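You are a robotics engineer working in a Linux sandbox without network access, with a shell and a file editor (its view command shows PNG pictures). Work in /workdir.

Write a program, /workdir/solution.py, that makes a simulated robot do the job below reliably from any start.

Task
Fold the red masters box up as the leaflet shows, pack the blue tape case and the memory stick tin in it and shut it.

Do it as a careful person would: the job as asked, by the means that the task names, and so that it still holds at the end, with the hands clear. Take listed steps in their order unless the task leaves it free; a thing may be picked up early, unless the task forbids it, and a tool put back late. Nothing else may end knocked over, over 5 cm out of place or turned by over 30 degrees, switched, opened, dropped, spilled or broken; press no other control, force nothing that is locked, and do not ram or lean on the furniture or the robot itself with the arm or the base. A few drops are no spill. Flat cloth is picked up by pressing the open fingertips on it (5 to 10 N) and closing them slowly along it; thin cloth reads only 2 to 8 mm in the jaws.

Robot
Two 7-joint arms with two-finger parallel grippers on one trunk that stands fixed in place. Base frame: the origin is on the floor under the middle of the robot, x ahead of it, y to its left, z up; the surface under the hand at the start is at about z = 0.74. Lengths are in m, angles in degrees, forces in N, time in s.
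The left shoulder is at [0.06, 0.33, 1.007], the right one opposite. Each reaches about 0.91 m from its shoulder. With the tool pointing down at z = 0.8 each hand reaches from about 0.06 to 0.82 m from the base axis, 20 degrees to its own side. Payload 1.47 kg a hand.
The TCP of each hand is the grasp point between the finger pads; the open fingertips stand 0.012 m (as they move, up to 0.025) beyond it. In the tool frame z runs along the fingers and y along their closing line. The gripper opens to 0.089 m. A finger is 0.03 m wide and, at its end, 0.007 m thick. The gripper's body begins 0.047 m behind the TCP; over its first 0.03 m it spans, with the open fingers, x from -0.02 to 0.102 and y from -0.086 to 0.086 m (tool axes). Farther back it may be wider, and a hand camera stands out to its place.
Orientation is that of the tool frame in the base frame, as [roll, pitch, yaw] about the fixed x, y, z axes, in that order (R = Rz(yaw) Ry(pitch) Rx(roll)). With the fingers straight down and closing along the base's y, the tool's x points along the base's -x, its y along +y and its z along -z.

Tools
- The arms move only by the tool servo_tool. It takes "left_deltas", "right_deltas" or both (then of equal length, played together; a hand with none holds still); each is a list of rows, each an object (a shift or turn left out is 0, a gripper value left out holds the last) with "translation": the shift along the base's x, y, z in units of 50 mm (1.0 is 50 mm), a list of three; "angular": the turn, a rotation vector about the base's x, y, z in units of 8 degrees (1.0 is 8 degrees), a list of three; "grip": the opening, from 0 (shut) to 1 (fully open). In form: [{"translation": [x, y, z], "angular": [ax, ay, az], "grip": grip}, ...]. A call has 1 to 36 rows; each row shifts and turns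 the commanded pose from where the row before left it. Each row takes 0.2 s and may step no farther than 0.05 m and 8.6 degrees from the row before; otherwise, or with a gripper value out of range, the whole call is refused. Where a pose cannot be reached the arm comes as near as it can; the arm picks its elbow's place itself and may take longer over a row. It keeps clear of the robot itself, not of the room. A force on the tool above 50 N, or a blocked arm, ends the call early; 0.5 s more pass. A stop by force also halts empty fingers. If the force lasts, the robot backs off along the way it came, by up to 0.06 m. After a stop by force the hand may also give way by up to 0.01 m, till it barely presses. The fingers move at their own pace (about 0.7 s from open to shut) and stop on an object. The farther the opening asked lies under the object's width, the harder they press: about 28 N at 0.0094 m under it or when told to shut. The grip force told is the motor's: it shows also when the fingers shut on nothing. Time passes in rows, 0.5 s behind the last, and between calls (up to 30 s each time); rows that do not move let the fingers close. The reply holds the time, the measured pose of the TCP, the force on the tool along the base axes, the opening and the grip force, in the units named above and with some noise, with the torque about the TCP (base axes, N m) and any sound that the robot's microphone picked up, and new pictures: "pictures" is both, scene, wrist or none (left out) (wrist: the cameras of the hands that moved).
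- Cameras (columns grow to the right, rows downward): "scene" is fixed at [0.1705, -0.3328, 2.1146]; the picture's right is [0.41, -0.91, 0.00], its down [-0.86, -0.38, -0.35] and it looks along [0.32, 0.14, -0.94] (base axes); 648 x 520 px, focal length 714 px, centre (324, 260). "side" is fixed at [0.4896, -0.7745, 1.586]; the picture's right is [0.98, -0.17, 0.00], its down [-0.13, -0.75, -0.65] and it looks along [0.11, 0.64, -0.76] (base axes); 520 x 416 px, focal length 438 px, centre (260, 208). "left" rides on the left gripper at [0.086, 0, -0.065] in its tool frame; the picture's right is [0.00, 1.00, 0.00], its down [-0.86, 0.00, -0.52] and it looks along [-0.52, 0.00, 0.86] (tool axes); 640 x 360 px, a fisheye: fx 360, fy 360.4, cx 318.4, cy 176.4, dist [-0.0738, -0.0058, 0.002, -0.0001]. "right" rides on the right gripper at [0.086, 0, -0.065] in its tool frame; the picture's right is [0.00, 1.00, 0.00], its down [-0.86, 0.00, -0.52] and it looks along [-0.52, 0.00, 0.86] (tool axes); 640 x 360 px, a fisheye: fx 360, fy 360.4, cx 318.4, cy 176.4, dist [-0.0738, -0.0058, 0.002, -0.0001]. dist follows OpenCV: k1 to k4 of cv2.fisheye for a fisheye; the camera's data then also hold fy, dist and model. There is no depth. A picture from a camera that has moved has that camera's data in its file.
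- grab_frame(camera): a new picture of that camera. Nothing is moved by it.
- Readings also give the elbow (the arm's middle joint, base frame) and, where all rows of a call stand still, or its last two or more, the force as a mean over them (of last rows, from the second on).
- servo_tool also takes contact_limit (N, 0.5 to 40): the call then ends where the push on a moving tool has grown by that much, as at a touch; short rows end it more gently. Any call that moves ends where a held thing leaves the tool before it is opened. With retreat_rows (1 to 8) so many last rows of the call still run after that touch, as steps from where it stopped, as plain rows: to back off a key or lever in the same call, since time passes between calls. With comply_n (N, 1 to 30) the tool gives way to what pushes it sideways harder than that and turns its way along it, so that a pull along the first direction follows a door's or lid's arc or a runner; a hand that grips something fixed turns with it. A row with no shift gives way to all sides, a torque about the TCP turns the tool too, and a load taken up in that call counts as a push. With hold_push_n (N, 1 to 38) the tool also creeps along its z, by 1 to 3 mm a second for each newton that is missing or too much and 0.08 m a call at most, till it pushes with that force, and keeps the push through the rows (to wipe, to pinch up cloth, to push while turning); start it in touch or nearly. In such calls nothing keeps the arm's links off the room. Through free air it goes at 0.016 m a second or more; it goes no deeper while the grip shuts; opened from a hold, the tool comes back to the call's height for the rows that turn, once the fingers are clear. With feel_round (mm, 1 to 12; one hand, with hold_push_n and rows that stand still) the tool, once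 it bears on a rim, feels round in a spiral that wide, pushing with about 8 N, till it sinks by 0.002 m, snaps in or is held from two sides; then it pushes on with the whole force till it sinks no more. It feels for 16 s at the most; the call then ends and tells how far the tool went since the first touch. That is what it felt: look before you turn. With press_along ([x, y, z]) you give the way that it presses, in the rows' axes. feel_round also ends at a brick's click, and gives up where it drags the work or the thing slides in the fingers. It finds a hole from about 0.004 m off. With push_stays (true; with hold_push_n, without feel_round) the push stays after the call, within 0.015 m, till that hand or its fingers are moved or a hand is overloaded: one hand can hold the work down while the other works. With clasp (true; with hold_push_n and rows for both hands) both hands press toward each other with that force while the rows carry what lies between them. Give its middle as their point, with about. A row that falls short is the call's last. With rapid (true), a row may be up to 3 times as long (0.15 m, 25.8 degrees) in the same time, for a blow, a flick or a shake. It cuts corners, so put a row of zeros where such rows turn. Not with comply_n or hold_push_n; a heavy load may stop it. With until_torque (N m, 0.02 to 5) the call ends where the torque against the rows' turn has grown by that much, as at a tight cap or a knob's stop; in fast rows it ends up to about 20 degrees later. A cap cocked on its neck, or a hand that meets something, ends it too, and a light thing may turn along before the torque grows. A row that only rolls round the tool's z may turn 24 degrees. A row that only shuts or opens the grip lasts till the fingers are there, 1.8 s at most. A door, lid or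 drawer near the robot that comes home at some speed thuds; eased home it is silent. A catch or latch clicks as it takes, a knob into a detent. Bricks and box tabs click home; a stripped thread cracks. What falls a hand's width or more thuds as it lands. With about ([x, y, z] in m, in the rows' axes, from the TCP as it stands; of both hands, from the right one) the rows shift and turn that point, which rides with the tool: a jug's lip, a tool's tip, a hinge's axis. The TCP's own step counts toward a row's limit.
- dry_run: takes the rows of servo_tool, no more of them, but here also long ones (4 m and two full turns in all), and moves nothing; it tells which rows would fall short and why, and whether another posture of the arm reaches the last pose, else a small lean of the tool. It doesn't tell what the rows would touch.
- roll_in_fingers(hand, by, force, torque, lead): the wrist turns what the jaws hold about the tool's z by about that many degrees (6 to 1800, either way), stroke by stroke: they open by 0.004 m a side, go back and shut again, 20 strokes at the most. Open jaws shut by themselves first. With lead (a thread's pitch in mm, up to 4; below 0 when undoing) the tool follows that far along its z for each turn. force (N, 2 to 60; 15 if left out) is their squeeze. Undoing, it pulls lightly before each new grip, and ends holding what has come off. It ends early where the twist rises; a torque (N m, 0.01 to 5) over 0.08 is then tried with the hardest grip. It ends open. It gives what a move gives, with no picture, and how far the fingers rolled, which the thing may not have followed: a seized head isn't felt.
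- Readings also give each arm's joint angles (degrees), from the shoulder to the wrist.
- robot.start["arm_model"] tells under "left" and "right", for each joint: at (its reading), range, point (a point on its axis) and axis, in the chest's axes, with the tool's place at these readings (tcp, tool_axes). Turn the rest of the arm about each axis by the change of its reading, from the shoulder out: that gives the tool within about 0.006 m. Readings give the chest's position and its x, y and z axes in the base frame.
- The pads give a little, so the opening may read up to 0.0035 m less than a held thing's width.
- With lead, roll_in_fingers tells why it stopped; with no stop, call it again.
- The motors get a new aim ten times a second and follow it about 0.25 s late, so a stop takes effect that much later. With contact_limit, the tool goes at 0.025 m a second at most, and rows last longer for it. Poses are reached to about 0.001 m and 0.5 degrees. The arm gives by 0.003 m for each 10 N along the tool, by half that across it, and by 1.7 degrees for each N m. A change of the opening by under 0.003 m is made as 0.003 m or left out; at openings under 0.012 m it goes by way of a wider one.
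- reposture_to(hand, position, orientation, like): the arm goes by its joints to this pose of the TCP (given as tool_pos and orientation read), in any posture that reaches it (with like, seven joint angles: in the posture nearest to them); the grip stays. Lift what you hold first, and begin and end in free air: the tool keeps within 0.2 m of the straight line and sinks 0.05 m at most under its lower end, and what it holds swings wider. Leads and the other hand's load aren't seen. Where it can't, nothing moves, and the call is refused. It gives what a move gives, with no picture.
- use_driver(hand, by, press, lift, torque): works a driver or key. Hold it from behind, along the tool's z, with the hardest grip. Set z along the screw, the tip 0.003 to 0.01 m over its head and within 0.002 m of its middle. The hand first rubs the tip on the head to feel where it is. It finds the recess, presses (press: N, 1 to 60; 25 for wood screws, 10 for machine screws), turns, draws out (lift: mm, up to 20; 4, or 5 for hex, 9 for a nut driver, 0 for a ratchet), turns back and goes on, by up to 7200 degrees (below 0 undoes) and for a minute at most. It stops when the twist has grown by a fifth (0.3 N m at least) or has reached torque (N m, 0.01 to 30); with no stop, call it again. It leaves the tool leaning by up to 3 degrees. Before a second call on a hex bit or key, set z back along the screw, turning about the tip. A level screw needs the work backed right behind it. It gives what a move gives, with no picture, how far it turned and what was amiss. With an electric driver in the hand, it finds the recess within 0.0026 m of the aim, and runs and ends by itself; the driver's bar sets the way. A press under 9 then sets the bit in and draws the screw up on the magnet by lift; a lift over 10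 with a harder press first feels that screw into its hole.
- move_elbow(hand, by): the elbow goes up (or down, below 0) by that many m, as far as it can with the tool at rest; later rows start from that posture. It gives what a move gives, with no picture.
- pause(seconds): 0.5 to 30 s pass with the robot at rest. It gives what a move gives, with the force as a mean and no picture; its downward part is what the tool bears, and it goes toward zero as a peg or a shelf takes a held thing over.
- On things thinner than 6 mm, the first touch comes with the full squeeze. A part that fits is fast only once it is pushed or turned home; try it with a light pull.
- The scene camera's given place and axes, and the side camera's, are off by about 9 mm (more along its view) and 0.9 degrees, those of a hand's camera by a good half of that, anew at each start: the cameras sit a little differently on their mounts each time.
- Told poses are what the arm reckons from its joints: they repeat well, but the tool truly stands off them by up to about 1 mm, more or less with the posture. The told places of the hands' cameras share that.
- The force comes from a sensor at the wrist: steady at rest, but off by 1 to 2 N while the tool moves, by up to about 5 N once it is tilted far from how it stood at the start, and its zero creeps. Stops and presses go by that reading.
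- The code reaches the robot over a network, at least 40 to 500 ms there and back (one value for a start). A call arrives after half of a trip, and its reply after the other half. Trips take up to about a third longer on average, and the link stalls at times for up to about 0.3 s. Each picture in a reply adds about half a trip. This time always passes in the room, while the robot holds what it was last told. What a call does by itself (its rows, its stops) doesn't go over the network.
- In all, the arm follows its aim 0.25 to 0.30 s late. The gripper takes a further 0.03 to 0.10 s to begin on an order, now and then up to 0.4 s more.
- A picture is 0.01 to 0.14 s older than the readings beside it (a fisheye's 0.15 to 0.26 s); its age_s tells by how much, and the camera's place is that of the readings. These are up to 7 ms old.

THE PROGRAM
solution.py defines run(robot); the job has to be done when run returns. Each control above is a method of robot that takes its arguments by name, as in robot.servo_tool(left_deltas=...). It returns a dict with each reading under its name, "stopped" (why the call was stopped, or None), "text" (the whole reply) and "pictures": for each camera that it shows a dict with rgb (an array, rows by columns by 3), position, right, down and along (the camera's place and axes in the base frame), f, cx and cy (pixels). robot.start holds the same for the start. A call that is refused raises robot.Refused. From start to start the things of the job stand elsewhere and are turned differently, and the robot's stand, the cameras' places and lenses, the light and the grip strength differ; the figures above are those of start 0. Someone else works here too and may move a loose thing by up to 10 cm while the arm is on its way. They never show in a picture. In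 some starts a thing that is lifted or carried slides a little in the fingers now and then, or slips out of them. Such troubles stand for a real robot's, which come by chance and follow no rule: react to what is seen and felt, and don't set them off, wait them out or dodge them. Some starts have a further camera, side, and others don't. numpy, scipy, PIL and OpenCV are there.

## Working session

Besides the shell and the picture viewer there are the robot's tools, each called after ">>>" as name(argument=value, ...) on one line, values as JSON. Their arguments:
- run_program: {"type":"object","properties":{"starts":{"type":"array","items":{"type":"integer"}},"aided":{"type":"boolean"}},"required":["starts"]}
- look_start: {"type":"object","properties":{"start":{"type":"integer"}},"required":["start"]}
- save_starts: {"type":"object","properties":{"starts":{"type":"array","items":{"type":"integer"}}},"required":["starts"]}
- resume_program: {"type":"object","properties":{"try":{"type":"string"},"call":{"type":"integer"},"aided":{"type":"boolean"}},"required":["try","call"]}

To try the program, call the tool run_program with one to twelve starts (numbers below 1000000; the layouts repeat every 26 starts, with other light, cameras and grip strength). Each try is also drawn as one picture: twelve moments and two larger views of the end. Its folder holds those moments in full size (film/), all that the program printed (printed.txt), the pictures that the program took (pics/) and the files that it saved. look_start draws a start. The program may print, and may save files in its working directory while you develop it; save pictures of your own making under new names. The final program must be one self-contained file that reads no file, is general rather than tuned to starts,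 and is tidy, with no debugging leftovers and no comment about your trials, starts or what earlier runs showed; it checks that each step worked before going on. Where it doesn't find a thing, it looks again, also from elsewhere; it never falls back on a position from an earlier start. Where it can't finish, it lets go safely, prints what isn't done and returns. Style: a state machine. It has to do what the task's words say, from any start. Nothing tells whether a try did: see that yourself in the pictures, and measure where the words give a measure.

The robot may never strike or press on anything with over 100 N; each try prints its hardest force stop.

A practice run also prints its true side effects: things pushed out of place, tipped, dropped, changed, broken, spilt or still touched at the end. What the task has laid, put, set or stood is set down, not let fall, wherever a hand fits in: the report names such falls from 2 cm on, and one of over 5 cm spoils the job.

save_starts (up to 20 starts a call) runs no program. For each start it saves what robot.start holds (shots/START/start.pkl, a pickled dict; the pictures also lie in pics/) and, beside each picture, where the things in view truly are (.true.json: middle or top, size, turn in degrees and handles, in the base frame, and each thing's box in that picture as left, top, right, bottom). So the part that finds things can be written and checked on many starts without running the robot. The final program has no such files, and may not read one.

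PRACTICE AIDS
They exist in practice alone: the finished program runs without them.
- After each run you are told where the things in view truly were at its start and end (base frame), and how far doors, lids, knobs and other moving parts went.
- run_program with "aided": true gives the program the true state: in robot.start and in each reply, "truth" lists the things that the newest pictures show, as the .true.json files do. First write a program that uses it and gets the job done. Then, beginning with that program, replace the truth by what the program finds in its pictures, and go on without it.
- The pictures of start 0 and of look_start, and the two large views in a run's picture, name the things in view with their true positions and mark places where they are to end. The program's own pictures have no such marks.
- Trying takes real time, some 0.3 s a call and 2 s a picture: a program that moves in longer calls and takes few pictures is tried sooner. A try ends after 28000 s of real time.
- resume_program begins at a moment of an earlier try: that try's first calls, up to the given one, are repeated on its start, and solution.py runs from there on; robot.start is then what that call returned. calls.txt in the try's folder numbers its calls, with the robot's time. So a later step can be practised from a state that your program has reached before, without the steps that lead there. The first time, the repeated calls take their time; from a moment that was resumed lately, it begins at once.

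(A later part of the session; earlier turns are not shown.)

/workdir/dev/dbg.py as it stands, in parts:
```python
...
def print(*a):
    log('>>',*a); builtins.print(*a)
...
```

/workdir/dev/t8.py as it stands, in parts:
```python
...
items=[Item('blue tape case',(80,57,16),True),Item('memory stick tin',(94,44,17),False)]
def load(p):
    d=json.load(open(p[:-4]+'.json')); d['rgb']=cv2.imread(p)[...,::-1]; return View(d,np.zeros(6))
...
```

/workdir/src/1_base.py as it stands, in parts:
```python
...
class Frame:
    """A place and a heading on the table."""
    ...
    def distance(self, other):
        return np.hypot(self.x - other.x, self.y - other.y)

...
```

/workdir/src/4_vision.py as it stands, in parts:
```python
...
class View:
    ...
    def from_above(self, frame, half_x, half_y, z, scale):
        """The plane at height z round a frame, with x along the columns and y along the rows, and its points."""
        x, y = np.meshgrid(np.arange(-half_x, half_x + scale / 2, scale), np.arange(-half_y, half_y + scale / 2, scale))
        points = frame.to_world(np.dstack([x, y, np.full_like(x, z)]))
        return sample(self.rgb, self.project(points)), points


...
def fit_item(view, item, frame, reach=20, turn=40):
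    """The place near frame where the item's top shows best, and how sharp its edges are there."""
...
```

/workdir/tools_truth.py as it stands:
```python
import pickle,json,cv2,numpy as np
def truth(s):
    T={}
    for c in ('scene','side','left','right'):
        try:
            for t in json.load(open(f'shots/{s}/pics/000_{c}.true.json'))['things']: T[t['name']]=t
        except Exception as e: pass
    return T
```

```bash
cd /workdir; cat src/6_job.py; cat dev/dbg.py dev/c.py
```

```text
# ---------------------------------------------------------------- the job

SIDES_PLACE, LID_PLACE = Frame(500, 140, 0), Frame(510, -30, 90)
TAPE_ASIDE, TIN_ASIDE = Frame(520, 440, 0), Frame(500, -330, 90)
TABLE = Frame(510, 0)
LID_PANELS = (('wing', 1), ('wing', -1), 'flap')

Fold = namedtuple('Fold', 'hinge out length top least')
FOLDS = {'flap': Fold(np.array([FLAP_HINGE, 0]), np.array([1, 0]), FLAP, 130, 62),
         **{('wing', s): Fold(np.array([190, s * WING_HINGE]), np.array([0, s]), WING, 160, 85) for s in (1, -1)},
         **{('side', s): Fold(np.array([0, s * SIDE_HINGE]), np.array([0, s]), WALL, 148, 81) for s in (1, -1)}}


def side_stages(side):
    return [{('side', side): angle, ('ear', side, 1): ear, ('ear', side, -1): ear}
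            for angle, ear in ((0, 0), (28, 0), (60, 0), (87, -15))]


def front_stage(front, top, inner, sides):
    return {'front': front, 'wall top': top, 'inner': inner, ('side', 1): sides, ('side', -1): sides}


FRONT_STAGES = [front_stage(*angles) for angles in ((0, 0, 0, 85), (22, 0, 0, 85), (44, 1, 1, 82), (33, 57, 0, 81),
                                                    (52, 60, 45, 86), (89, 87, 92, 89))]
LID_STAGES = [{'back': back, 'lid': lid} for back, lid in ((20, 0), (50, 25), (52, 55), (85, 55), (88, 75), (88, 93))]


class Job:
    """What is known of the things, and one method for each state. A state looks, and answers True
    if its goal is met. If not, it acts, and is then entered again."""

    def __init__(self, robot):
        self.robot = robot
        self.left, self.right = Hand(robot, 'left'), Hand(robot, 'right')
        self.hands = {1: self.left, -1: self.right}
        self.fixed_cameras = [name for name in ('scene', 'side') if name in robot.start['pictures']]
        self.mounts = {name: np.zeros(6) for name in ('left', 'right', 'scene', 'side')}
        self.tape, self.tin = Item('tape case', (80, 57, 16), True), Item('tin', (94, 44, 17), False)
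        self.box, self.angles = None, dict.fromkeys(BOX.panels, 0)
        self.pressed = set()

    # looking

    def view(self, camera):
        return View(self.robot.grab_frame(camera=camera)['pictures'][camera], self.mounts[camera])

    def view_from(self, hand, frame, x, y, z, azimuth):
        hand.travel(frame, tip(*hand.nearest_in_reach(frame, x, y), z, azimuth, width=FULL_OPENING))
        return self.view(hand.name)

    def find_box(self):
        """Search the whole table for the box."""
        self.let_go()
        yaws = self.box.yaw + np.arange(-70, 71, 5) if self.box else range(-180, 180, 5)
        for camera in self.fixed_cameras:
            view = self.view(camera)
            frame = search_box(view, self.angles, yaws)
            if frame:
                frame, _, count, _ = fit_box([view], frame, self.angles)
                if count > 60:
                    self.box = frame
                    return
        raise StepFailed('the box is not to be seen')

    def fit(self, view, loose=(), stages=(), least=0.7, reaches=(14, 7, 4, 3)):
        """Fit the box to a view. From each list of stages (fold angles) the one that fits best is taken."""
        frame, angles = self.box, self.angles
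        for options in stages or [[{}]]:
            fits = [fit_box([view], frame, {**angles, **option}, loose, reaches=reaches) for option in options]
            frame, angles, count, share = max(fits, key=lambda fit: fit[3])
        if count < 40 or share < least:
            raise StepFailed('the box does not look as expected')
        self.box, self.angles = frame, angles

    def overview(self, hand):
        """A view along the box from the end that is nearer to the robot, with the other hand out of the way."""
        self.hands[-hand.side].park()
        if cos(self.box.yaw) < -0.5:
            return self.view_from(hand, self.box, 90, 0, 190, 0)
        return self.view_from(hand, self.box, -50, 0, 190, 180)

    def measure_box(self, hand, loose=(), stages=(), least=0.7):
        """Measure the box, and search for it anew if it has been moved."""
        try:
            self.fit(self.overview(hand), loose, stages, least)
        except StepFailed:
            self.find_box()
            self.fit(self.overview(hand), loose, stages, least, reaches=(40, 20, 10, 5, 3))

    def guesses(self, item):
        if item.frame:
            yield item.frame
        self.let_go()
        for camera in self.fixed_cameras:
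            yield from search_item(self.view(camera), item, TABLE, 230, 560)[:2]
        yield from (Frame(490, y) for y in (400, 270, 140, 10, -120, -250, -380))

    def find_item(self, item):
        """Look where the item was, then where the fixed cameras show its like, then all along the table."""
        other = (self.tin if item is self.tape else self.tape).frame
        for guess in self.guesses(item):
            hand = self.hands[1 if guess.y > 0 else -1]
            self.hands[-hand.side].park()
            view = self.view_from(hand, WORLD, min(guess.x, 560), guess.y + 15 * hand.side, 150, 90 * hand.side)
            for place in search_item(view, item, Frame(guess.x, guess.y), 200, 160):
                if other is None or place.distance(other) > 40:
                    item.frame = place
                    return hand
        raise StepFailed(f'the {item.name} is not to be seen')

    # handling the items

    def floor_under(self, frame):
        x, y, _ = np.abs(self.box.to_local(frame.origin))
        return CARD * (x < BACK_HINGE and y < SIDE_HINGE)

    def pick(self, hand, item):
        """Grip the item across its width, looking at it again from just above."""
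        for _ in range(5):
            floor = self.floor_under(item.frame)
            pose = tip(item.frame.x, item.frame.y, 3 + floor, either_way(item.frame.yaw, 50 * hand.side), width=item.width)
            width = item.width + (14 if floor else 28)
            hand.travel(WORLD, changed(pose, 55, width))
            frame, sharpness = fit_item(self.view(hand.name), item, item.frame)
            if sharpness < SHARP:
                hand = self.find_item(item)
                continue
            still, item.frame = frame.distance(item.frame) < 6, frame
            if still:
                pose[:2] = frame.x, frame.y
                hand.lower(WORLD, widened(pose, width))
                hand.take(item.width - 7, item.width - 1)
                return hand
        raise StepFailed(f'the {item.name} does not lie still')

    def carry(self, hand, item, stations):
        """Take the item through the stations (frame, height), set it down at the last one and let go."""
        start = hand.aimed(WORLD)
        ground = start[2] - self.floor_under(item.frame)
        path = [tip(frame.x, frame.y, ground + height, either_way(frame.yaw, 50 * hand.side), width=hand.width)
                for frame, height in stations]
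        try:
            hand.move(WORLD, changed(start, path[0][2]), step=12)
            hand.move(WORLD, path, step=25)
            hand.check_load()
        finally:
            item.frame = Frame(*hand.measured(WORLD)[[0, 1, 3]])
        hand.set_down()

    def put_aside(self, hand, item, goal):
        self.carry(self.pick(hand, item), item, [(goal, 12)])

    def is_packed(self, item):
        x, y, _ = self.box.to_local(item.corners()).T
        return -54 < x.min() and x.max() < 69 and np.abs(y).max() < 83

    def pack(self, item, y):
        """Lay the item in the tray at y. From beyond the lid it goes round the lid's far side."""
        def at(x, y, yaw):
            return Frame(*self.box.to_world([x, y, 0])[:2], self.box.yaw + yaw)

        self.bring_box(self.right, LID_PLACE, ['back'])
        hand = self.find_item(item)
        place = self.box.to_local(item.frame.origin)
        if self.is_packed(item) and abs(place[1] - y) < 9:
            return True
        over = RIM + 6
        stations = [(at(8, y, 0), over)]
        if place[0] > 130:
            stations[:0] = [(at(min(place[0], 370), -155, -90), 12), (at(110, -155, -90), 12), (at(100, -155, -90), over)]
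        self.carry(self.pick(hand, item), item, stations)

    # handling the box

    def hold_box(self, holder, pose, worker, viewpoint):
        """Press the box on the table with one hand, and measure it again with the other."""
        holder.lower(self.box, pose)
        holder.press(35)
        expected = self.box
        self.fit(self.view_from(worker, self.box, *viewpoint), least=0.5)
        if not self.box.near(expected, 12, 4):
            raise StepFailed('the box has moved')

    def hold_for_side(self, worker, side):
        self.hold_box(self.hands[-worker.side], tip(0, -40 * side, 11, -90 * side, (0, -16 * side), 50),
                      worker, (30, 130 * side, 170, 90 * side))

    def pinch(self, hand, pose, thickness):
        hand.lower(self.box, widened(pose, 36))
        hand.take(0, thickness)

    def bring_box(self, hand, goal, loose=(), stages=()):
        """Measure the box and, if it is not at the goal, slide it there by a standing side."""
        for _ in range(4):
            self.measure_box(hand, loose, stages)
            if self.box.near(goal, 15, 6):
                return
            side = 1 if self.angles['side', 1] > 70 else -1
            self.box = start = Frame(self.box.x, self.box.y, wrap(self.box.yaw, 120))
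            reversed_ = bool(start.yaw - goal.yaw > 100)
            self.right.park()
            self.pinch(self.left, tip(0, side * 92, 14, -180 * reversed_), CARD)
            grip = self.left.aimed(start)
            try:
                self.left.slide_with(start, [Frame(500, 80, start.yaw), Frame(500, 80, 0)] * reversed_ + [goal])
            finally:
                x, y, _, azimuth = self.left.aimed(WORLD)[:4]
                yaw = wrap(azimuth - grip[3])
                self.box = Frame(*Frame(x, y, yaw).to_world(-grip[:3])[:2], yaw)
            self.left.release()
        raise StepFailed('the box does not follow the hand')

    def is_folded(self, name):
        """Card springs back. A panel that falls just short is folded once more, and may then stay a little short."""
        return self.angles[name] > FOLDS[name].least - 5 * (name in self.pressed)

    def fold_panel(self, hand, box, name, lifting_azimuth, pushing_azimuth):
        hinge, out, length, top, least = FOLDS[name]
        if self.angles[name] < 17:
            lift_edge(hand, box, hinge, out, length, lifting_azimuth)
        elif self.angles[name] > least - 12:
            self.pressed.add(name)
            top += 6
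        overfold(hand, box, hinge, out, length, pushing_azimuth, top)
        self.angles[name] = least

    def fold_side(self, worker, side, place=None):
        holder, name = self.hands[-worker.side], ('side', side)
        if place:
            self.bring_box(holder, place, [name], [side_stages(side)])
        else:
            self.measure_box(holder, [name], [side_stages(side)])
        if self.is_folded(name):
            return True
        self.hold_for_side(worker, side)
        self.fold_panel(worker, self.box, name, either_way(self.box.yaw, 0) - self.box.yaw, 90 * side)

    def fold_ears(self, side):
        worker, holder = self.hands[side], self.hands[-side]
        ears = [('ear', side, end) for end in (-1, 1)]
        stages = [[{ear: -15}, {ear: 83}] for ear in ears]
        self.bring_box(holder, SIDES_PLACE, [('side', side)], stages)
        self.fit(self.view_from(holder, self.box, 0, -40 * side, 150, -90 * side), [('side', side)], stages, 0.6)
        ears = [ear for ear in ears if self.angles[ear] < 70]
        if not ears and ('ears', side) in self.pressed:
            return True
        self.hold_for_side(worker, side)
        for ear in ears:
            fold_ear(worker, self.box, *ear[1:])
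            self.angles[ear] = 83
        square_side(worker, self.box, side)
        self.pressed.add(('ears', side))

    # the states

    def survey(self):
        """Find the blank, and learn from its outline how the hands' cameras sit on their mounts."""
        for hand in self.hands.values():
            hand.reposture(hand.parking)
            hand.fly(WORLD, hand.parking)
            self.mounts[hand.name][:] = 0
        self.box = None
        self.find_box()
        middle, views = Frame(*self.box.to_world([60, 0, 0])[:2]), []
        for hand in (self.right, self.left):
            for x, y, azimuth in ((-50, 110, 90), (-160, 20, 185), (-110, -30, 250))[:2 + (hand is self.left)]:
                views.append(self.view_from(hand, middle, x, y * hand.side, 200, azimuth * hand.side))
            hand.park()
        self.box = fit_box(views, self.box, self.angles, reaches=(40, 20, 10))[0]
        self.box, _, count, share = fit_box(views, self.box, self.angles, calibrate=True)
        return count > 400 and share > 0.7

    def clear_tape_away(self):
        hand = self.find_item(self.tape)
        if self.tape.frame.distance(TAPE_ASIDE) < 25:
            return True
        self.put_aside(hand, self.tape, TAPE_ASIDE)

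    def clear_tin_away(self):
        hand = self.find_item(self.tin)
        if self.tin.corners()[:, 1].max() < -255:
            return True
        self.put_aside(hand, self.tin, TIN_ASIDE)

    def fold_first_side(self):
        return self.fold_side(self.left, 1 if cos(self.box.yaw) > 0 else -1)

    def fold_right_side(self):
        return self.is_folded(('side', -1)) or self.fold_side(self.right, -1, SIDES_PLACE)

    def fold_left_side(self):
        return self.is_folded(('side', 1)) or self.fold_side(self.left, 1, SIDES_PLACE)

    def fold_right_ears(self):
        return self.fold_ears(-1)

    def fold_left_ears(self):
        return self.fold_ears(1)

    def fold_front(self):
        holder, worker, viewpoint = self.left, self.right, (-130, 0, 150, 180)
        self.bring_box(holder, LID_PLACE, stages=[FRONT_STAGES])
        if self.angles['inner'] > 80 and 'tabs' in self.pressed:
            return True
        self.hold_box(holder, tip(45, 0, 12, 0, (28, 0), 30), worker, viewpoint)
        if self.angles['front'] < 15:
            raise_front(worker, self.box)
            self.fit(self.view_from(worker, self.box, *viewpoint), ['front'], [FRONT_STAGES[:3]], 0.5)
            if self.angles['front'] < 15:
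                raise StepFailed('the front wall has not risen')
        if self.angles['wall top'] < 30:
            self.box = crease_wall_top(worker, self.box)
        if self.angles['inner'] < 80:
            roll_inner_wall(worker, self.box)
        press_tabs_home(worker, self.box)
        self.pressed.add('tabs')

    def fold_back_wall(self):
        self.bring_box(self.right, LID_PLACE, ['back'], [[{'back': 0}, {'back': 20}]])
        if self.angles['back'] > 14:
            return True
        self.pinch(self.right, tip(-68, 30, 18, -90), 8.5)
        crease_back_wall(self.right, self.box)
        self.right.release()

    def fold_wings_and_flap(self):
        holder, worker = self.right, self.left
        stages = [[{name: angle} for angle in (0, 27, 60, 85)] for name in LID_PANELS]
        self.bring_box(holder, LID_PLACE, ['back'], stages)
        self.fit(self.view_from(holder, self.box, 185, 0, 190, 180), ['back', *LID_PANELS], stages)
        panels = [name for name in LID_PANELS if not self.is_folded(name)]
        if not panels:
            return True
        flatten_lid(holder, self.box, self.angles['back'])
        view = self.view_from(worker, self.box, 260, 0, 170, 0)
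        box, _, _, share = fit_box([view], self.box, {**self.angles, 'floor': self.angles['back']}, ['floor', 'back'])
        if share < 0.5 or not box.near(self.box, 15, 4):
            raise StepFailed('the box has moved')
        for name in panels:
            beyond_lid = tip(300, FOLDS[name].out[1] * 110, 70, 0)
            worker.travel(box, beyond_lid, 70)
            self.fold_panel(worker, box, name, -90 if name == 'flap' else 0, 0)
            worker.travel(box, beyond_lid, 70)
        worker.park()
        holder.rise()

    def pack_tape(self):
        return self.pack(self.tape, 36)

    def pack_tin(self):
        return self.pack(self.tin, -40)

    def shut_lid(self):
        self.measure_box(self.right, ['back', 'lid'], [LID_STAGES], least=0.6)
        if self.angles['back'] + self.angles['lid'] > 150:
            self.right.park()
            self.fit(self.view_from(self.left, self.box, 0, 60, 130, 90), ['back', 'lid'], [LID_STAGES[-2:]], 0.5)
        if self.angles['back'] + self.angles['lid'] > 174:
            return True
        raise_lid(self.left, self.right, self.box, self.angles['back'])
        tuck_lid(self.left, self.right, self.box)

    def let_go(self, height=110):
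        """Set down what is held and take both hands away, the one that holds the box down last."""
        for hand in sorted(self.hands.values(), key=lambda hand: hand.holding):
            try:
                hand.set_down()
                hand.park(height)
            except (StepFailed, self.robot.Refused) as trouble:
                print(f'letting go: {trouble}')


STATES = ('survey', 'clear_tape_away', 'clear_tin_away', 'fold_first_side', 'fold_right_side', 'fold_left_side',
          'fold_right_ears', 'fold_left_ears', 'fold_front', 'fold_back_wall', 'fold_wings_and_flap',
          'pack_tape', 'pack_tin', 'shut_lid')
MOST_VISITS = 6


def run(robot):
    job, state, visits = Job(robot), 0, 0
    while state < len(STATES) and visits < MOST_VISITS:
        try:
            done = getattr(job, STATES[state])()
        except (StepFailed, robot.Refused) as trouble:
            print(f'{STATES[state]}: {trouble}')
            job.let_go(190)
            done = False
        state, visits = (state + 1, 0) if done else (state, visits + 1)
    job.let_go(190)
    if state < len(STATES):
        print('Not done:', ', '.join(STATES[state:]).replace('_', ' '))
    else:
        print('The box is folded, packed and shut.')


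# ======== debug layer
import pickle, traceback, sys as _sys, builtins
_LOG=open('log.txt','w'); _TR=open('trace.txt','w')
np.set_printoptions(suppress=True,precision=1,linewidth=200)
def log(*a):
    _LOG.write(' '.join(str(x) for x in a)+'\n'); _LOG.flush()
def print(*a):
    log('>>',*a); builtins.print(*a)
SHORT={'left side':('LS',('side',1)),'right side':('RS',('side',-1)),'left front ear':('LF',('ear',1,-1)),'right front ear':('RF',('ear',-1,-1)),'left back ear':('LB',('ear',1,1)),'right back ear':('RB',('ear',-1,1)),'front wall':('FW','front'),'wall top':('WT','wall top'),'inner wall':('IW','inner'),'back wall':('BW','back'),'lid':('LID','lid'),'left lid wing':('LW',('wing',1)),'right lid wing':('RW',('wing',-1)),'lid flap':('FL','flap')}
KEY={v[1]:(v[0],k) for k,v in SHORT.items()}
class Spy:
    def __init__(s,robot):
        s._r=robot; s.T={}; s.last={}; s.n=0; s.t=0; s.Refused=robot.Refused; s.start=robot.start; s._see(robot.start)
    def _see(s,r):
        s.t=r.get('time',s.t) or s.t
        for t in r.get('truth') or []: s.T[t['name'].replace('red masters box ','')]=t
    def __getattr__(s,k):
        f=getattr(s._r,k)
        def g(**kw):
            r=f(**kw); s.n+=1; s._see(r)
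            if 'left_tool_pos' in r:
                c=[n for n in _caller() if n not in ('g','_servo','_follow','move','_tmove','fly','travel','_tpress')]
                _TR.write(f"{s.n} {s.t:.0f} {k[:5]} {'L' if 'left_deltas' in kw else 'R' if 'right_deltas' in kw else '-'} {c[1][:12]}/{c[0][:10]} "+' '.join(f"{h[0].upper()}{to_mm(r[h+'_tool_pos'])} F{np.array(r.get(h+'_mean force',r[h+'_wrist_force']))} w{r[h+'_opening']*1000:.1f}" for h in ('left','right'))+f" J{[[int(j) for j in r[h+'_joint angles']] for h in ('left','right')]}\n"); _TR.flush()
            if r.get('stopped') and 'as was asked' not in r['stopped'] and 'held thing left' not in r['stopped']: log('   STOP',s.n,r['stopped'][:160])
            for l in r['text'].split('\n'):
                if any(w in l for w in ('out of reach','heard','clear of')): log('   !',s.n,l[:160])
            return r
        return g
    def changes(s):
        return ' '.join(f"{v[0]}={s.T[n]['now']:.0f}" for n,v in SHORT.items() if n in s.T and abs(s.T[n]['now']-s.last.get(n,0))>0.9 and not s.last.update({n:s.T[n]['now']}))
    def frame(s):
        b=s.T.get('red masters box')
        return b and Frame(b['centre'][0]*1000,b['centre'][1]*1000,wrap(b['yaw']+90))
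SAVED={}; VISITS={}; MAXV=9; RESUME=None; TRACE=set(); PEEK=set(); STOP_AFTER=None; AFTER=set(); KEEP=[]
def _caller():
    f=_sys._getframe(2); names=[]
    while f: names.append(f.f_code.co_name); f=f.f_back
    return names
_move=Hand.move
def _tmove(self,frame,path,**kw):
    r=_move(self,frame,path,**kw); c=_caller()
    if c[0] in TRACE|PEEK:
        if c[0] in PEEK and SPY.T: SPY.grab_frame(camera=self.name)
        log('    ',c[0][:6],SPY.n,'aim',np.atleast_2d(path)[-1][:3],'at',self.measured(frame)[:3],f'w{self.opening():.1f}','F',self.force(frame),'touch' if r else '',SPY.changes())
    return r
Hand.move=_tmove
_press=Hand.press
def _tpress(self,*a,**k):
    _press(self,*a,**k); c=_caller()
    if c[0] in TRACE|PEEK:
        if c[0] in PEEK and SPY.T: SPY.grab_frame(camera=self.name)
        log('     press',SPY.n,'at',self.measured(_sys._getframe(1).f_locals.get('box',WORLD))[:3],'F',self.force(WORLD),SPY.changes())
Hand.press=_tpress
_fit_box=fit_box; _SH=[]
def _logfit(who,frame,angles,names,extra):
    F=SPY.frame()
    e=f'err {F.to_local(frame.origin)[:2]} {wrap(frame.yaw-F.yaw):.1f}' if F else f'at {frame.x:.0f},{frame.y:.0f},{frame.yaw:.1f}'
    log('  fit',who,SPY.n,e,extra,*[f"{KEY[k][0] if k in KEY else k}~{angles[k]:.0f}" for k in names],'|',SPY.changes())
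def fit_box(views,frame,angles,loose=(),**kw):
    r=_fit_box(views,frame,angles,loose,**kw); c=_caller()
    if 'fit' in c[:2]: _SH.append(f'{r[3]*100:.0f}')
    else: _logfit(c[0][:9],r[0],r[1],loose,f'{r[2]} {r[3]:.2f}')
    return r
_jfit=Job.fit
def _tfit(self,view,loose=(),stages=(),*a,**kw):
    _SH.clear(); c=_caller()
    KEEP.append(dict(n=SPY.n,lens={**view.lens,'rgb':cv2.imencode('.png',np.asarray(view.lens['rgb'],np.uint8))[1]},mount=view.mount.copy(),frame=(self.box.x,self.box.y,self.box.yaw),angles=dict(self.angles),loose=loose,stages=stages,truth=dict(SPY.T),who=c[:4]))
    try: _jfit(self,view,loose,stages,*a,**kw)
    finally: _logfit(c[0][:7],self.box,self.angles,list(dict.fromkeys([*loose,*[k for o in stages for k in o[0] if k[0]!='ear']])),'/'.join(_SH))
Job.fit=_tfit
_find=Job.find_item
def _tfind(self,item):
    h=_find(self,item); t=[t for n,t in SPY.T.items() if item.name in n]
    log('  item',item.name,SPY.n,f'{item.frame.x:.0f},{item.frame.y:.0f},{item.frame.yaw:.0f}',*[f"true {to_mm(t['centre'])} {t['yaw']:.0f} tilt {t['tilt']}" for t in t]); return h
Job.find_item=_tfind
def _wrap_after(name):
    f=globals()[name]
    def g(hand,*a,**k):
        r=f(hand,*a,**k)
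        if SPY.T and name in AFTER: SPY.grab_frame(camera='scene'); log('  after',name,SPY.n,SPY.changes())
        return r
    globals()[name]=g
for _n in ('lift_edge','overfold','fold_ear','square_side','raise_front','crease_wall_top','roll_inner_wall','press_tabs_home','crease_back_wall','raise_lid','tuck_lid'): _wrap_after(_n)
def _wrap_state(name):
    f=getattr(Job,name)
    def g(self):
        key=name+(str(VISITS[name]) if VISITS.get(name) else ''); VISITS[name]=VISITS.get(name,0)+1
        log(f'[{key}] call {SPY.n} t={SPY.t:.0f}')
        if VISITS[name]>MAXV: raise SystemError('stop')
        fr=lambda f:f and (float(f.x),float(f.y),float(f.yaw))
        SAVED[key]=dict(pressed=list(self.pressed),call=SPY.n,state=name,box=fr(self.box),angles={k:float(v) for k,v in self.angles.items()},mounts={k:v.tolist() for k,v in self.mounts.items()},tape=fr(self.tape.frame),tin=fr(self.tin.frame),cams=self.fixed_cameras)
        open('saved.txt','w').write(repr(SAVED))
        r=f(self)
        if name==STOP_AFTER and r: raise SystemError('stop')
        return r
    setattr(Job,name,g)
for _n in STATES: _wrap_state(_n)
_run=run
def run(robot):
    global SPY
    global STATES
    SPY=Spy(robot)
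    if RESUME:
        SPY.n=RESUME['call']; STATES=STATES[STATES.index(RESUME['state']):]
        robot.start.setdefault('pictures',{})
        _init=Job.__init__
        def init(self,r):
            _init(self,r); fr=lambda f:f and Frame(*f)
            self.box=fr(RESUME['box']); self.angles.update(RESUME['angles']); self.pressed=set(RESUME.get('pressed') or []); self.mounts={k:np.array(v) for k,v in RESUME['mounts'].items()}
            self.tape.frame=fr(RESUME['tape']); self.tin.frame=fr(RESUME['tin']); self.fixed_cameras=RESUME['cams']
        Job.__init__=init
        if 'left_tool_pos' not in robot.start: SPY.start={**robot.start,**SPY.pause(seconds=0.5)}
    try:
        if 'exp' in globals():
            job=Job(SPY); SPY.grab_frame(camera='scene'); log(SPY.changes()); exp(job)
        else: _run(SPY)
    except SystemError: pass
    except Exception: log(traceback.format_exc())
    if SPY.T: SPY.grab_frame(camera='scene'); log('END',' '.join(f"{v[0]}={SPY.T[n]['now']:.0f}" for n,v in SHORT.items() if n in SPY.T))
    log('calls',SPY.n,'t',SPY.t)
    pickle.dump(KEEP,open('fits.pkl','wb'))

def peek(h,box,tag=''):
    SPY.grab_frame(camera=h.name); log('  ',tag,SPY.n,'at',h.measured(box)[:3],f'w{h.opening():.1f}','F',h.force(box),SPY.changes())
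AFTER={'overfold','raise_front','crease_wall_top','roll_inner_wall','press_tabs_home','raise_lid','tuck_lid'}; PEEK={'lower_lid'}; TRACE={'lift_edge','tuck_lid','roll_inner_wall'}; MAXV=4
```

```bash
cd /workdir; python3 -c "
from PIL import Image
ims=[Image.open(f'runs/083_start12/pics/{n}_right.png') for n in ('054','057','059','062')]
W=Image.new('RGB',(1280,720))
for i,im in enumerate(ims): W.paste(im,((i%2)*640,(i//2)*360))
W.save('v/m.png')"; cat dev/t8.py; cat dev/mock.py | head -150
```

```text
import sys,pickle,glob,json,time,os,cv2,numpy as np
os.environ['OMP_NUM_THREADS']='1'
sys.path.insert(0,'/workdir')
from solution import *
import solution as S
from tools_truth import truth
from multiprocessing import Pool
cv2.setNumThreads(1)
items=[Item('blue tape case',(80,57,16),True),Item('memory stick tin',(94,44,17),False)]
def load(p):
    d=json.load(open(p[:-4]+'.json')); d['rgb']=cv2.imread(p)[...,::-1]; return View(d,np.zeros(6))
def scene(s):
    st=pickle.load(open(f'shots/{s}/start.pkl','rb')); T=truth(s); o=[]
    for c in ('scene','side'):
        if c not in st['pictures']: continue
        v=View(st['pictures'][c],np.zeros(6)); t=time.time()
        for i in items:
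            fs=search_item(v,i,Frame(510,0),230,560); F=Frame(*np.array(T[i.name]['centre'][:2])*1000)
            r=[k for k,f in enumerate(fs) if f.distance(F)<45]
            o.append(f"{r[0] if r else '-'}/{len(fs)}")
    return f"{s}:"+','.join(o)
def wrist(p):
    v=load(p); s=int(p.split('start')[1].split('/')[0]); T=truth(s%26); o=[]
    c=v.position+v.axes[2]*(v.position[2]/-v.axes[2][2])
    for i,goal in zip(items,(TAPE_ASIDE,TIN_ASIDE)):
        for f in search_item(v,i,Frame(*c[:2]),200,160):
            F=Frame(*np.array(T[i.name]['centre'][:2])*1000)
            o.append((i.name[:4],'ok' if min(f.distance(F),f.distance(goal))<8 else f'?{p[5:]} {f.x:.0f},{f.y:.0f}',round(float(fit_item(v,i,f,4,3)[1]),2)))
    return o
if __name__=='__main__':
    with Pool(os.cpu_count()) as P:
        t=time.time()
        if 's' in sys.argv[1]: print(*P.map(scene,range(26)),time.time()-t)
        if 'w' in sys.argv[1]:
            ps=[p for p in sorted(glob.glob('runs/07[1-4]*/pics/0[2-5]*.png')) if ('left' in p or 'right' in p) and '/000_' not in p]
            R=[x for r in P.map(wrist,ps) for x in r]; print(len(ps),time.time()-t)
            for n in ('blue','memo'):
                ok=sorted(x[2] for x in R if x[0]==n and x[1]=='ok'); print(n,len(ok),ok[:6],ok[-3:]); print(*[x[1:] for x in R if x[0]==n and x[1]!='ok'],sep='\n')
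# kinematic stand-in to catch code errors: python3 dev/mock.py START [trouble...]
import sys,pickle,importlib.util,numpy as np,cv2
from scipy.spatial.transform import Rotation as R
sys.path.insert(0,'/workdir'); import solution as S
from tools_truth import truth
n=int(sys.argv[1]); TROUBLE=set(sys.argv[2:]); T=truth(n); st=pickle.load(open(f'/workdir/shots/{n}/start.pkl','rb'))
fr=lambda t,o=0:S.Frame(t['centre'][0]*1000,t['centre'][1]*1000,t['yaw']+o)
W=dict(box=fr(T['red masters box'],90),tape=fr(T['blue tape case']),tin=fr(T['memory stick tin'])); A={}
SIZE=dict(tape=(80,57,16),tin=(94,44,17))
def callers():
    f=sys._getframe(1); o={}
    while f: o.setdefault(f.f_code.co_name,f); f=f.f_back
    return o
class Robot:
    class Refused(Exception): pass
    def __init__(s):
        s.start=st; s.n=0
        s.p={h:np.array(st[h+'_tool_pos']) for h in('left','right')}; s.r={h:R.from_euler('xyz',st[h+'_orientation'],degrees=True) for h in s.p}; s.w={h:.0888 for h in s.p}; s.held={}
    def read(s,stopped=None):
        s.n+=1; d=dict(stopped=stopped,text='heard: click, click' if 'press_tabs_home' in callers() else '')
        for h in s.p: d.update({h+'_tool_pos':list(s.p[h]),h+'_orientation':list(s.r[h].as_euler('xyz',degrees=True)),h+'_opening':s.w[h],h+'_wrist_force':[0,0,0]})
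        return d
    def frame(s,h):
        x=s.r[h].apply([1,0,0]); return S.Frame(*s.p[h][:2]*1000,np.degrees(np.arctan2(x[1],x[0])))
    def servo_tool(s,left_deltas=None,right_deltas=None,**k):
        h='left' if left_deltas else 'right'; rows=left_deltas or right_deltas; assert len(rows)<=36; c=callers()
        for r in rows:
            assert np.linalg.norm(r['translation'])<=1.0001 and np.linalg.norm(r.get('angular',0))<=1.075
            s.p[h]=s.p[h]+np.array(r['translation'])*.05; s.r[h]=R.from_rotvec(np.radians(np.array(r.get('angular',[0,0,0]))*8))*s.r[h]
            if 'grip' in r: s.w[h]=r['grip']*.0889; s.held.pop(h,None)
            d=np.linalg.norm(s.p[h][:2]-s.r[h].apply([0,0,.17])[:2]-[.06,.33 if h=='left' else -.33])
            if d>.70 and not s.__dict__.get('far')==s.n: s.far=s.n; print('   far',h,round(d,3),list(c)[2:8])
        F=s.frame(h)
        if 'take' in c:
            name='box' if 'pinch' in c else min(SIZE,key=lambda i:W[i].distance(F))
            s.w[h]=c['take'].f_locals['thickness']/1000; s.held[h]=(name,F.to_local(W[name].origin),W[name].yaw-F.yaw)
        elif h in s.held and 'crease_back_wall' not in c:
            name,o,y=s.held[h]; W[name]=S.Frame(*F.to_world(o)[:2],F.yaw+y)
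            if 'slip' in TROUBLE and 'pack' in c and len(rows)>8:
                TROUBLE.discard('slip'); W[name]=S.Frame(*W['box'].to_world([200,-160,0])[:2],10); s.held.pop(h); s.w[h]-=.006
                return s.read('stopped in row 5: a held thing left the tool')
        return s.read()
    def pause(s,seconds): return s.read()
    def reposture_to(s,hand,position,orientation,like):
        s.p[hand]=np.array(position); s.r[hand]=R.from_euler('xyz',orientation,degrees=True); return s.read()
    def grab_frame(s,camera):
        p=dict(st['pictures'][camera])
        if camera in s.p:
            r=s.r[camera]; p.update(position=s.p[camera]+r.apply([.086,0,-.065]),right=r.apply([0,1,0]),down=r.apply([-.856,0,-.517]),along=r.apply([-.517,0,.856]))
        v=S.View(p,np.zeros(6)); im=np.full(v.rgb.shape,130,np.uint8); poly=lambda q,c:cv2.fillPoly(im,[np.round(v.project(q)*8).astype(np.int32)],c,cv2.LINE_AA,3)
        pts,_,faces=S.BOX.folded(A)
        for rows in S.BOX.rows.values():
            for o in(-1.2,1.2): poly(W['box'].to_world(pts[rows]+faces[rows]*o),(180,45,45))
        for i,(l,w,z) in SIZE.items():
            q=lambda l,w:W[i].to_world([(l/2,w/2,z),(l/2,-w/2,z),(-l/2,-w/2,z),(-l/2,w/2,z)])
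            if A.get('lid',0)<80: poly(q(l,w),(30,60,170) if i=='tape' else (60,60,60)); poly(q(l-12,w-12),(235,235,235))
        p['rgb']=im; return dict(s.read(),pictures={camera:p})
def force(self,frame):
    c=callers(); f=sys._getframe(1); L=f.f_locals
    if 'free' not in L: return np.zeros(3)
    return np.array([*L['out']*15,5.]) if 'lift_edge' in c else np.array([-8.,0,0])
S.Hand.force=force
def after(name,effect):
    f=getattr(S,name)
    def g(*a):
        f(*a)
        if name in TROUBLE: TROUBLE.discard(name); return
        effect(*a)
    setattr(S,name,g)
def panel(hinge,out): return 'flap' if out[0] else ('wing' if hinge[0] else 'side',int(out[1]))
def over(h,b,hinge,out,l,az,top):
    k=panel(hinge,out); A[k]=dict(s=87,w=90,f=73)[k[0][0]]
    if k[0]=='side': A.update({('ear',k[1],e):-14 for e in(1,-1)})
after('lift_edge',lambda h,b,hinge,out,*a:A.update({panel(hinge,out):27})); after('overfold',over)
after('fold_ear',lambda h,b,s,e:A.update({('ear',s,e):82})); after('raise_front',lambda *a:A.update(front=44))
after('crease_wall_top',lambda *a:A.update({'front':52,'wall top':56})); after('roll_inner_wall',lambda *a:A.update({'front':89,'wall top':82,'inner':97}))
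after('crease_back_wall',lambda *a:A.update(back=21)); after('raise_lid',lambda *a:A.update(back=52,lid=30)); after('tuck_lid',lambda *a:A.update(back=88,lid=93))
after('flatten_lid',lambda *a:A.update(floor=A['back']))
for name in S.STATES:
    def g(self,f=getattr(S.Job,name),name=name):
        print(name[-9:],self.robot.n,end='; ',flush=True); A['floor']=0
        if 'v' in TROUBLE: print({k:round(v) for k,v in self.angles.items() if k in ('flap','back') or k[0]=='wing'})
        if 'move_'+name in TROUBLE: TROUBLE.discard('move_'+name); b=W['box']; W['box']=S.Frame(b.x+40,b.y+70,b.yaw+10)
        return f(self)
    setattr(S.Job,name,g)
S.run(Robot()); print({k:(round(f.x),round(f.y),round(f.yaw)) for k,f in W.items()})
```

View /workdir/v/m.png

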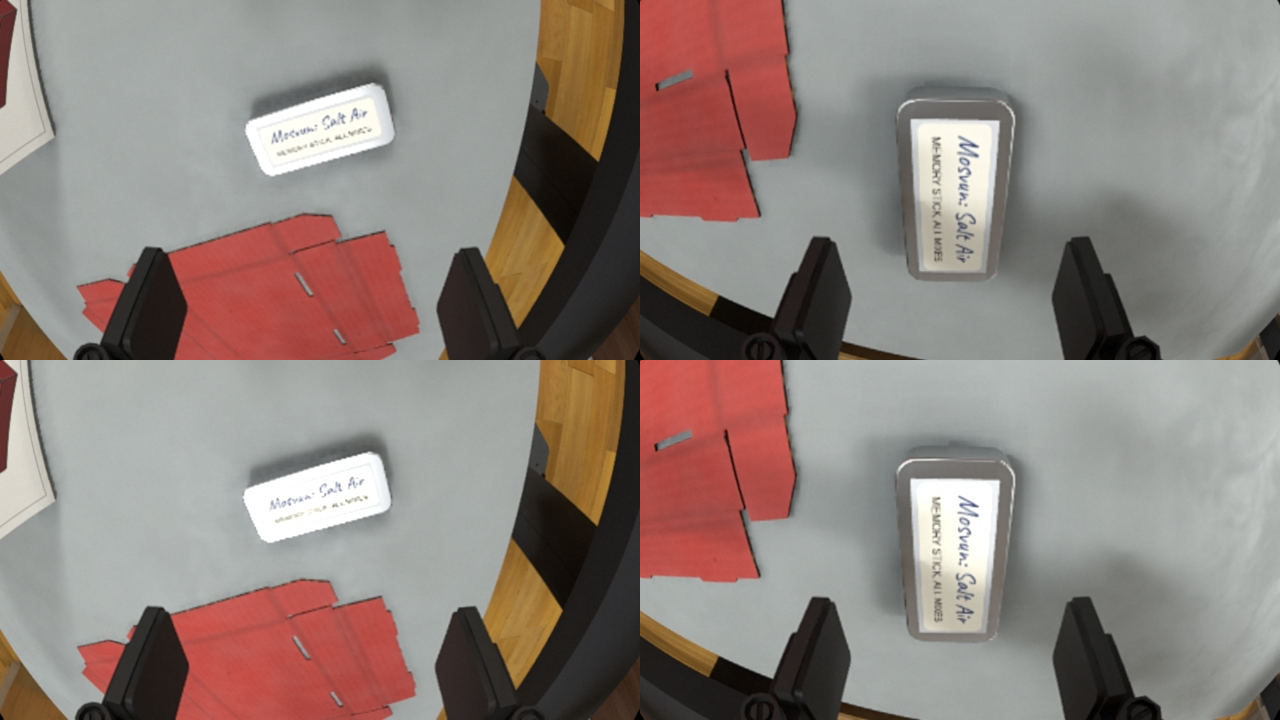

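```bash
cd /workdir; ./B; cat > dev/t10.py <<'EOF'
from t8 import *
# close looks: wrist pictures with the tool about 55-70 mm over the table
def job(p):
    d=json.load(open(p[:-4]+'.json'))
    z=d['position'][2]*1000-740
    if not (120<z<150): return None
    v=load(p); tcp=v.position+np.array([-0.086*0,0,0])
    # tool axes from the camera
    r,dn,al=v.axes; zt=-0.517*dn+0.856*al; xt=-0.856*dn-0.517*al
    if zt[2]>-0.99: return None
    c=v.position-86*xt+65*zt; yaw=np.degrees(np.arctan2(xt[1],xt[0])); o=[]
    for i in items:
        f,s=fit_item(v,i,Frame(c[0],c[1],yaw))
        o.append((round(float(s),2),round(float(f.distance(Frame(*c[:2])))),round(float(f.yaw-yaw))))
    return p[5:],o
if __name__=='__main__':
    os.chdir('/workdir')
    ps=[p for p in sorted(glob.glob('runs/07[89]*/pics/*.png')+glob.glob('runs/08*/pics/*.png')) if ('left' in p or 'right' in p)]
    with Pool(2) as P:
        for r in P.map(job,ps):
            if r and not ('083_start12' in r[0] and int(r[0].split('/')[-1][:3])>70): print(*r)
EOF
cd dev; time python3 t10.py
```

```text
078_start13/pics/486_left.png [(0.31, 4, 0), (0.09, 14, 0)]
078_start13/pics/518_right.png [(0.1, 12, 0), (0.47, 2, 0)]
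078_start13/pics/548_right.png [(0.05, 29, -16), (0.05, 29, -37)]
079_start11/pics/035_left.png [(0.46, 7, 0), (0.18, 14, 0)]
079_start11/pics/058_right.png [(0.09, 10, -1), (0.15, 6, 0)]
079_start11/pics/063_right.png [(0.1, 9, -1), (0.16, 5, 0)]
079_start5/pics/035_left.png [(0.48, 4, 0), (0.22, 10, 0)]
079_start5/pics/056_right.png [(0.08, 9, -1), (0.37, 2, 0)]
079_start5/pics/426_left.png [(0.49, 3, -1), (0.12, 9, -1)]
079_start5/pics/446_right.png [(0.12, 12, 0), (0.5, 2, 0)]
079_start6/pics/037_left.png [(0.56, 3, 0), (0.09, 10, 0)]
079_start6/pics/058_right.png [(0.1, 14, -1), (0.25, 5, 0)]
079_start7/pics/035_left.png [(0.5, 7, 0), (0.31, 16, 0)]
079_start7/pics/053_left.png [(0.53, 6, 0), (0.26, 12, 0)]
079_start7/pics/430_left.png [(0.47, 7, 1), (0.19, 14, 0)]
079_start7/pics/450_right.png [(0.1, 13, 0), (0.48, 3, 1)]
079_start8/pics/035_left.png [(0.44, 2, 2), (0.17, 13, 0)]
079_start8/pics/056_right.png [(0.11, 13, 0), (0.5, 7, 1)]
079_start9/pics/036_left.png [(0.49, 5, 0), (0.16, 6, 0)]
079_start9/pics/057_right.png [(0.11, 1, 0), (0.39, 9, 0)]
079_start9/pics/461_left.png [(0.42, 2, 1), (0.13, 7, 1)]
079_start9/pics/481_right.png [(0.1, 1, 0), (0.42, 9, 0)]
080_start11/pics/322_right.png [(0.02, 32, -25), (0.08, 21, -22)]
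081_start11/pics/323_right.png [(0.02, 30, -24), (0.07, 20, -16)]
082_start11/pics/342_right.png [(0.02, 30, -26), (0.06, 20, -13)]
083_start12/pics/035_left.png [(0.42, 3, -1), (0.11, 14, 1)]
083_start12/pics/057_right.png [(0.11, 14, -2), (0.16, 6, -2)]
083_start12/pics/062_right.png [(0.11, 14, -1), (0.15, 7, -1)]
083_start12/pics/067_right.png [(0.11, 13, 0), (0.15, 6, 0)]
083_start14/pics/036_left.png [(0.49, 3, 0), (0.13, 14, 0)]
083_start14/pics/057_right.png [(0.12, 12, 1), (0.39, 4, 1)]
083_start14/pics/465_left.png [(0.41, 1, 0), (0.11, 13, -1)]
083_start14/pics/485_right.png [(0.12, 13, 1), (0.38, 3, 1)]
083_start15/pics/036_left.png [(0.46, 7, -1), (0.3, 8, -2)]
083_start15/pics/058_right.png [(0.12, 10, 6), (0.14, 3, 0)]
083_start15/pics/063_right.png [(0.12, 12, 5), (0.13, 1, 4)]
083_start15/pics/068_right.png [(0.07, 9, 7), (0.15, 2, 3)]
083_start15/pics/446_left.png [(0.46, 6, -2), (0.11, 8, -2)]
083_start15/pics/466_right.png [(0.1, 13, 0), (0.27, 6, 0)]
083_start16/pics/035_left.png [(0.45, 2, 1), (0.16, 11, 2)]
083_start16/pics/056_right.png [(0.13, 11, 1), (0.51, 1, 1)]
083_start16/pics/467_left.png [(0.39, 3, 1), (0.11, 9, 0)]
083_start16/pics/487_right.png [(0.08, 11, 0), (0.46, 1, 0)]
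083_start17/pics/035_left.png [(0.37, 4, 1), (0.15, 11, 2)]
083_start17/pics/457_left.png [(0.34, 4, 2), (0.07, 4, 2)]
083_start17/pics/477_right.png [(0.34, 16, 0), (0.14, 15, 0)]
083_start18/pics/035_left.png [(0.33, 10, 0), (0.12, 1, 0)]
083_start18/pics/057_right.png [(0.11, 5, 0), (0.38, 10, 0)]
083_start18/pics/444_left.png [(0.32, 11, 0), (0.08, 15, 0)]
083_start18/pics/464_right.png [(0.07, 9, -1), (0.4, 10, -1)]
real	0m10.275s
user	0m18.807s
sys	0m0.329s
```

```bash
cd /workdir/dev; cat > t11.py <<'EOF'
from t8 import *
os.chdir('/workdir')
ps=['083_start12/pics/057_right','083_start15/pics/058_right','083_start15/pics/466_right','079_start11/pics/058_right','079_start6/pics/058_right','083_start17/pics/477_right','079_start9/pics/057_right','083_start16/pics/056_right','083_start18/pics/035_left','079_start7/pics/035_left','083_start17/pics/457_left','078_start13/pics/486_left']
ims=[]
for p in ps:
    v=load('runs/'+p+'.png'); r,dn,al=v.axes; zt=-0.517*dn+0.856*al; xt=-0.856*dn-0.517*al
    c=v.position-86*xt+65*zt; yaw=np.degrees(np.arctan2(xt[1],xt[0]))
    i=items[0] if 'left' in p else items[1]
    f,s=fit_item(v,i,Frame(c[0],c[1],yaw))
    im=v.from_above(f,65,45,i.height,0.4)[0].astype(np.uint8).copy()
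    for a in(1,-1):
        x=int((65+a*i.length/2)/.4); y=int((45+a*i.width/2)/.4)
        im[:12,x]=im[-12:,x]=(255,0,0); im[y,:12]=im[y,-12:]=(255,0,0)
    ims.append(im)
    g=im[:,:,1].astype(float); px=g[95:130].mean(0); py=g[:,130:195].mean(1)
    pk=lambda q,h:[round(float(k*.4-h+.2),1) for k in range(1,len(q)-2) if abs(np.diff(q))[k]>8 and abs(np.diff(q))[k]>=abs(np.diff(q))[max(0,k-3):k+4].max()]
    print(p,round(float(s),2),[x for x in pk(px,65) if abs(x)>28],[y for y in pk(py,45) if abs(y)>12])
cv2.imwrite('v/m.png',np.vstack([np.hstack(ims[k:k+4]) for k in (0,4,8)])[...,::-1])
EOF
python3 t11.py; grep -n -A12 "pack_tin\]" ../runs/083_start17/log.txt
```

```text
083_start12/pics/057_right 0.16 [-46.0, -32.8, 32.4, 40.0, 44.8] [-16.8, 13.6, 18.4, 20.8]
083_start15/pics/058_right 0.14 [-46.8, 34.4, 42.0] [-15.6, 18.4, 21.2, 26.8]
083_start15/pics/466_right 0.27 [-44.4, -38.8, 36.4, 42.8, 44.4] [-20.4, -15.6, -13.6, 12.8, 14.8, 20.0]
079_start11/pics/058_right 0.15 [-46.4, -39.6, 34.8] [-20.8, -15.6, 15.6, 20.8]
079_start6/pics/058_right 0.25 [-45.2, -32.0, 36.4, 43.2] [-20.4, -15.2, 20.0]
083_start17/pics/477_right 0.14 [-47.6, -41.6, -35.6, -33.2, 34.0] [-16.4, 14.0, 16.0, 20.8]
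079_start9/pics/057_right 0.39 [-48.0, 29.2, 39.2, 47.6] [-21.6, 21.6]
083_start16/pics/056_right 0.51 [-64.4, -47.2, -40.0, -30.4, 28.8, 38.8, 39.2, 47.2] [-21.6, -16.4, -14.4, 13.6, 16.0, 21.2]
083_start18/pics/035_left 0.33 [-39.6, 32.4, 38.0, 40.0] [-23.2, -14.4, 13.2, 16.8, 25.6, 27.6]
079_start7/pics/035_left 0.5 [-40.4, 29.6, 31.2, 40.0, 45.6, 48.4] [-32.0, -27.6, -20.0, -18.0, -14.8, 12.8, 17.2, 26.8, 28.8]
083_start17/pics/457_left 0.34 [-40.8, -38.8, 32.0, 35.6, 38.0, 40.4] [-22.8, -14.4, 13.2, 16.8, 25.2]
078_start13/pics/486_left 0.31 [-40.0, -28.4, 31.6, 35.2, 37.6, 40.0] [-22.8, -14.4, 13.2, 16.8, 25.2, 27.2]
147:[pack_tin] call 420 t=1000
148-  fit measure 422 err [-0.9  3.9] -1.3 97 BW~21 | 
149-  item tin 424 452,-346,96 true [ 457. -346.    8.] -84 tilt 0
150-[pack_tin1] call 433 t=1026
151-  fit measure 435 err [-0.9  3.9] -1.3 97 BW~21 | 
152-  item tin 437 551,-16,86 true [555. -17.  11.] -93 tilt 0
153-[shut_lid] call 437 t=1030
154-  fit measure 439 err [-0.7  4.1] -1.2 98/95/65/79/81/77 BW~21 LID~-1 | 
155-  after raise_lid 447 BW=91 LID=38
156-     tuck_l 448 aim [48.2  0.  85. ] at [48.1  0.1 85.6] w58.4 F [0.6 0.5 1.9]  LB=90 RB=90 LID=43
157-     lower_ 452 aim [48.2  0.  44.3] at [48.2 -0.5 45.2] w58.8 F [-0.4  0.8  2.9]  LID=71
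158-     tuck_l 453 aim [-68.9   0.   43.4] at [-68.9  -0.1  42.9] w0.0 F [-2.5 -0.7  1.1]  BW=90 LID=69 FL=108
159-     lower_ 455 aim [48.2  0.  33.7] at [48.1 -1.2 38.7] w60.0 F [3.  3.5 9.7]  LB=89 BW=86 LID=82
```

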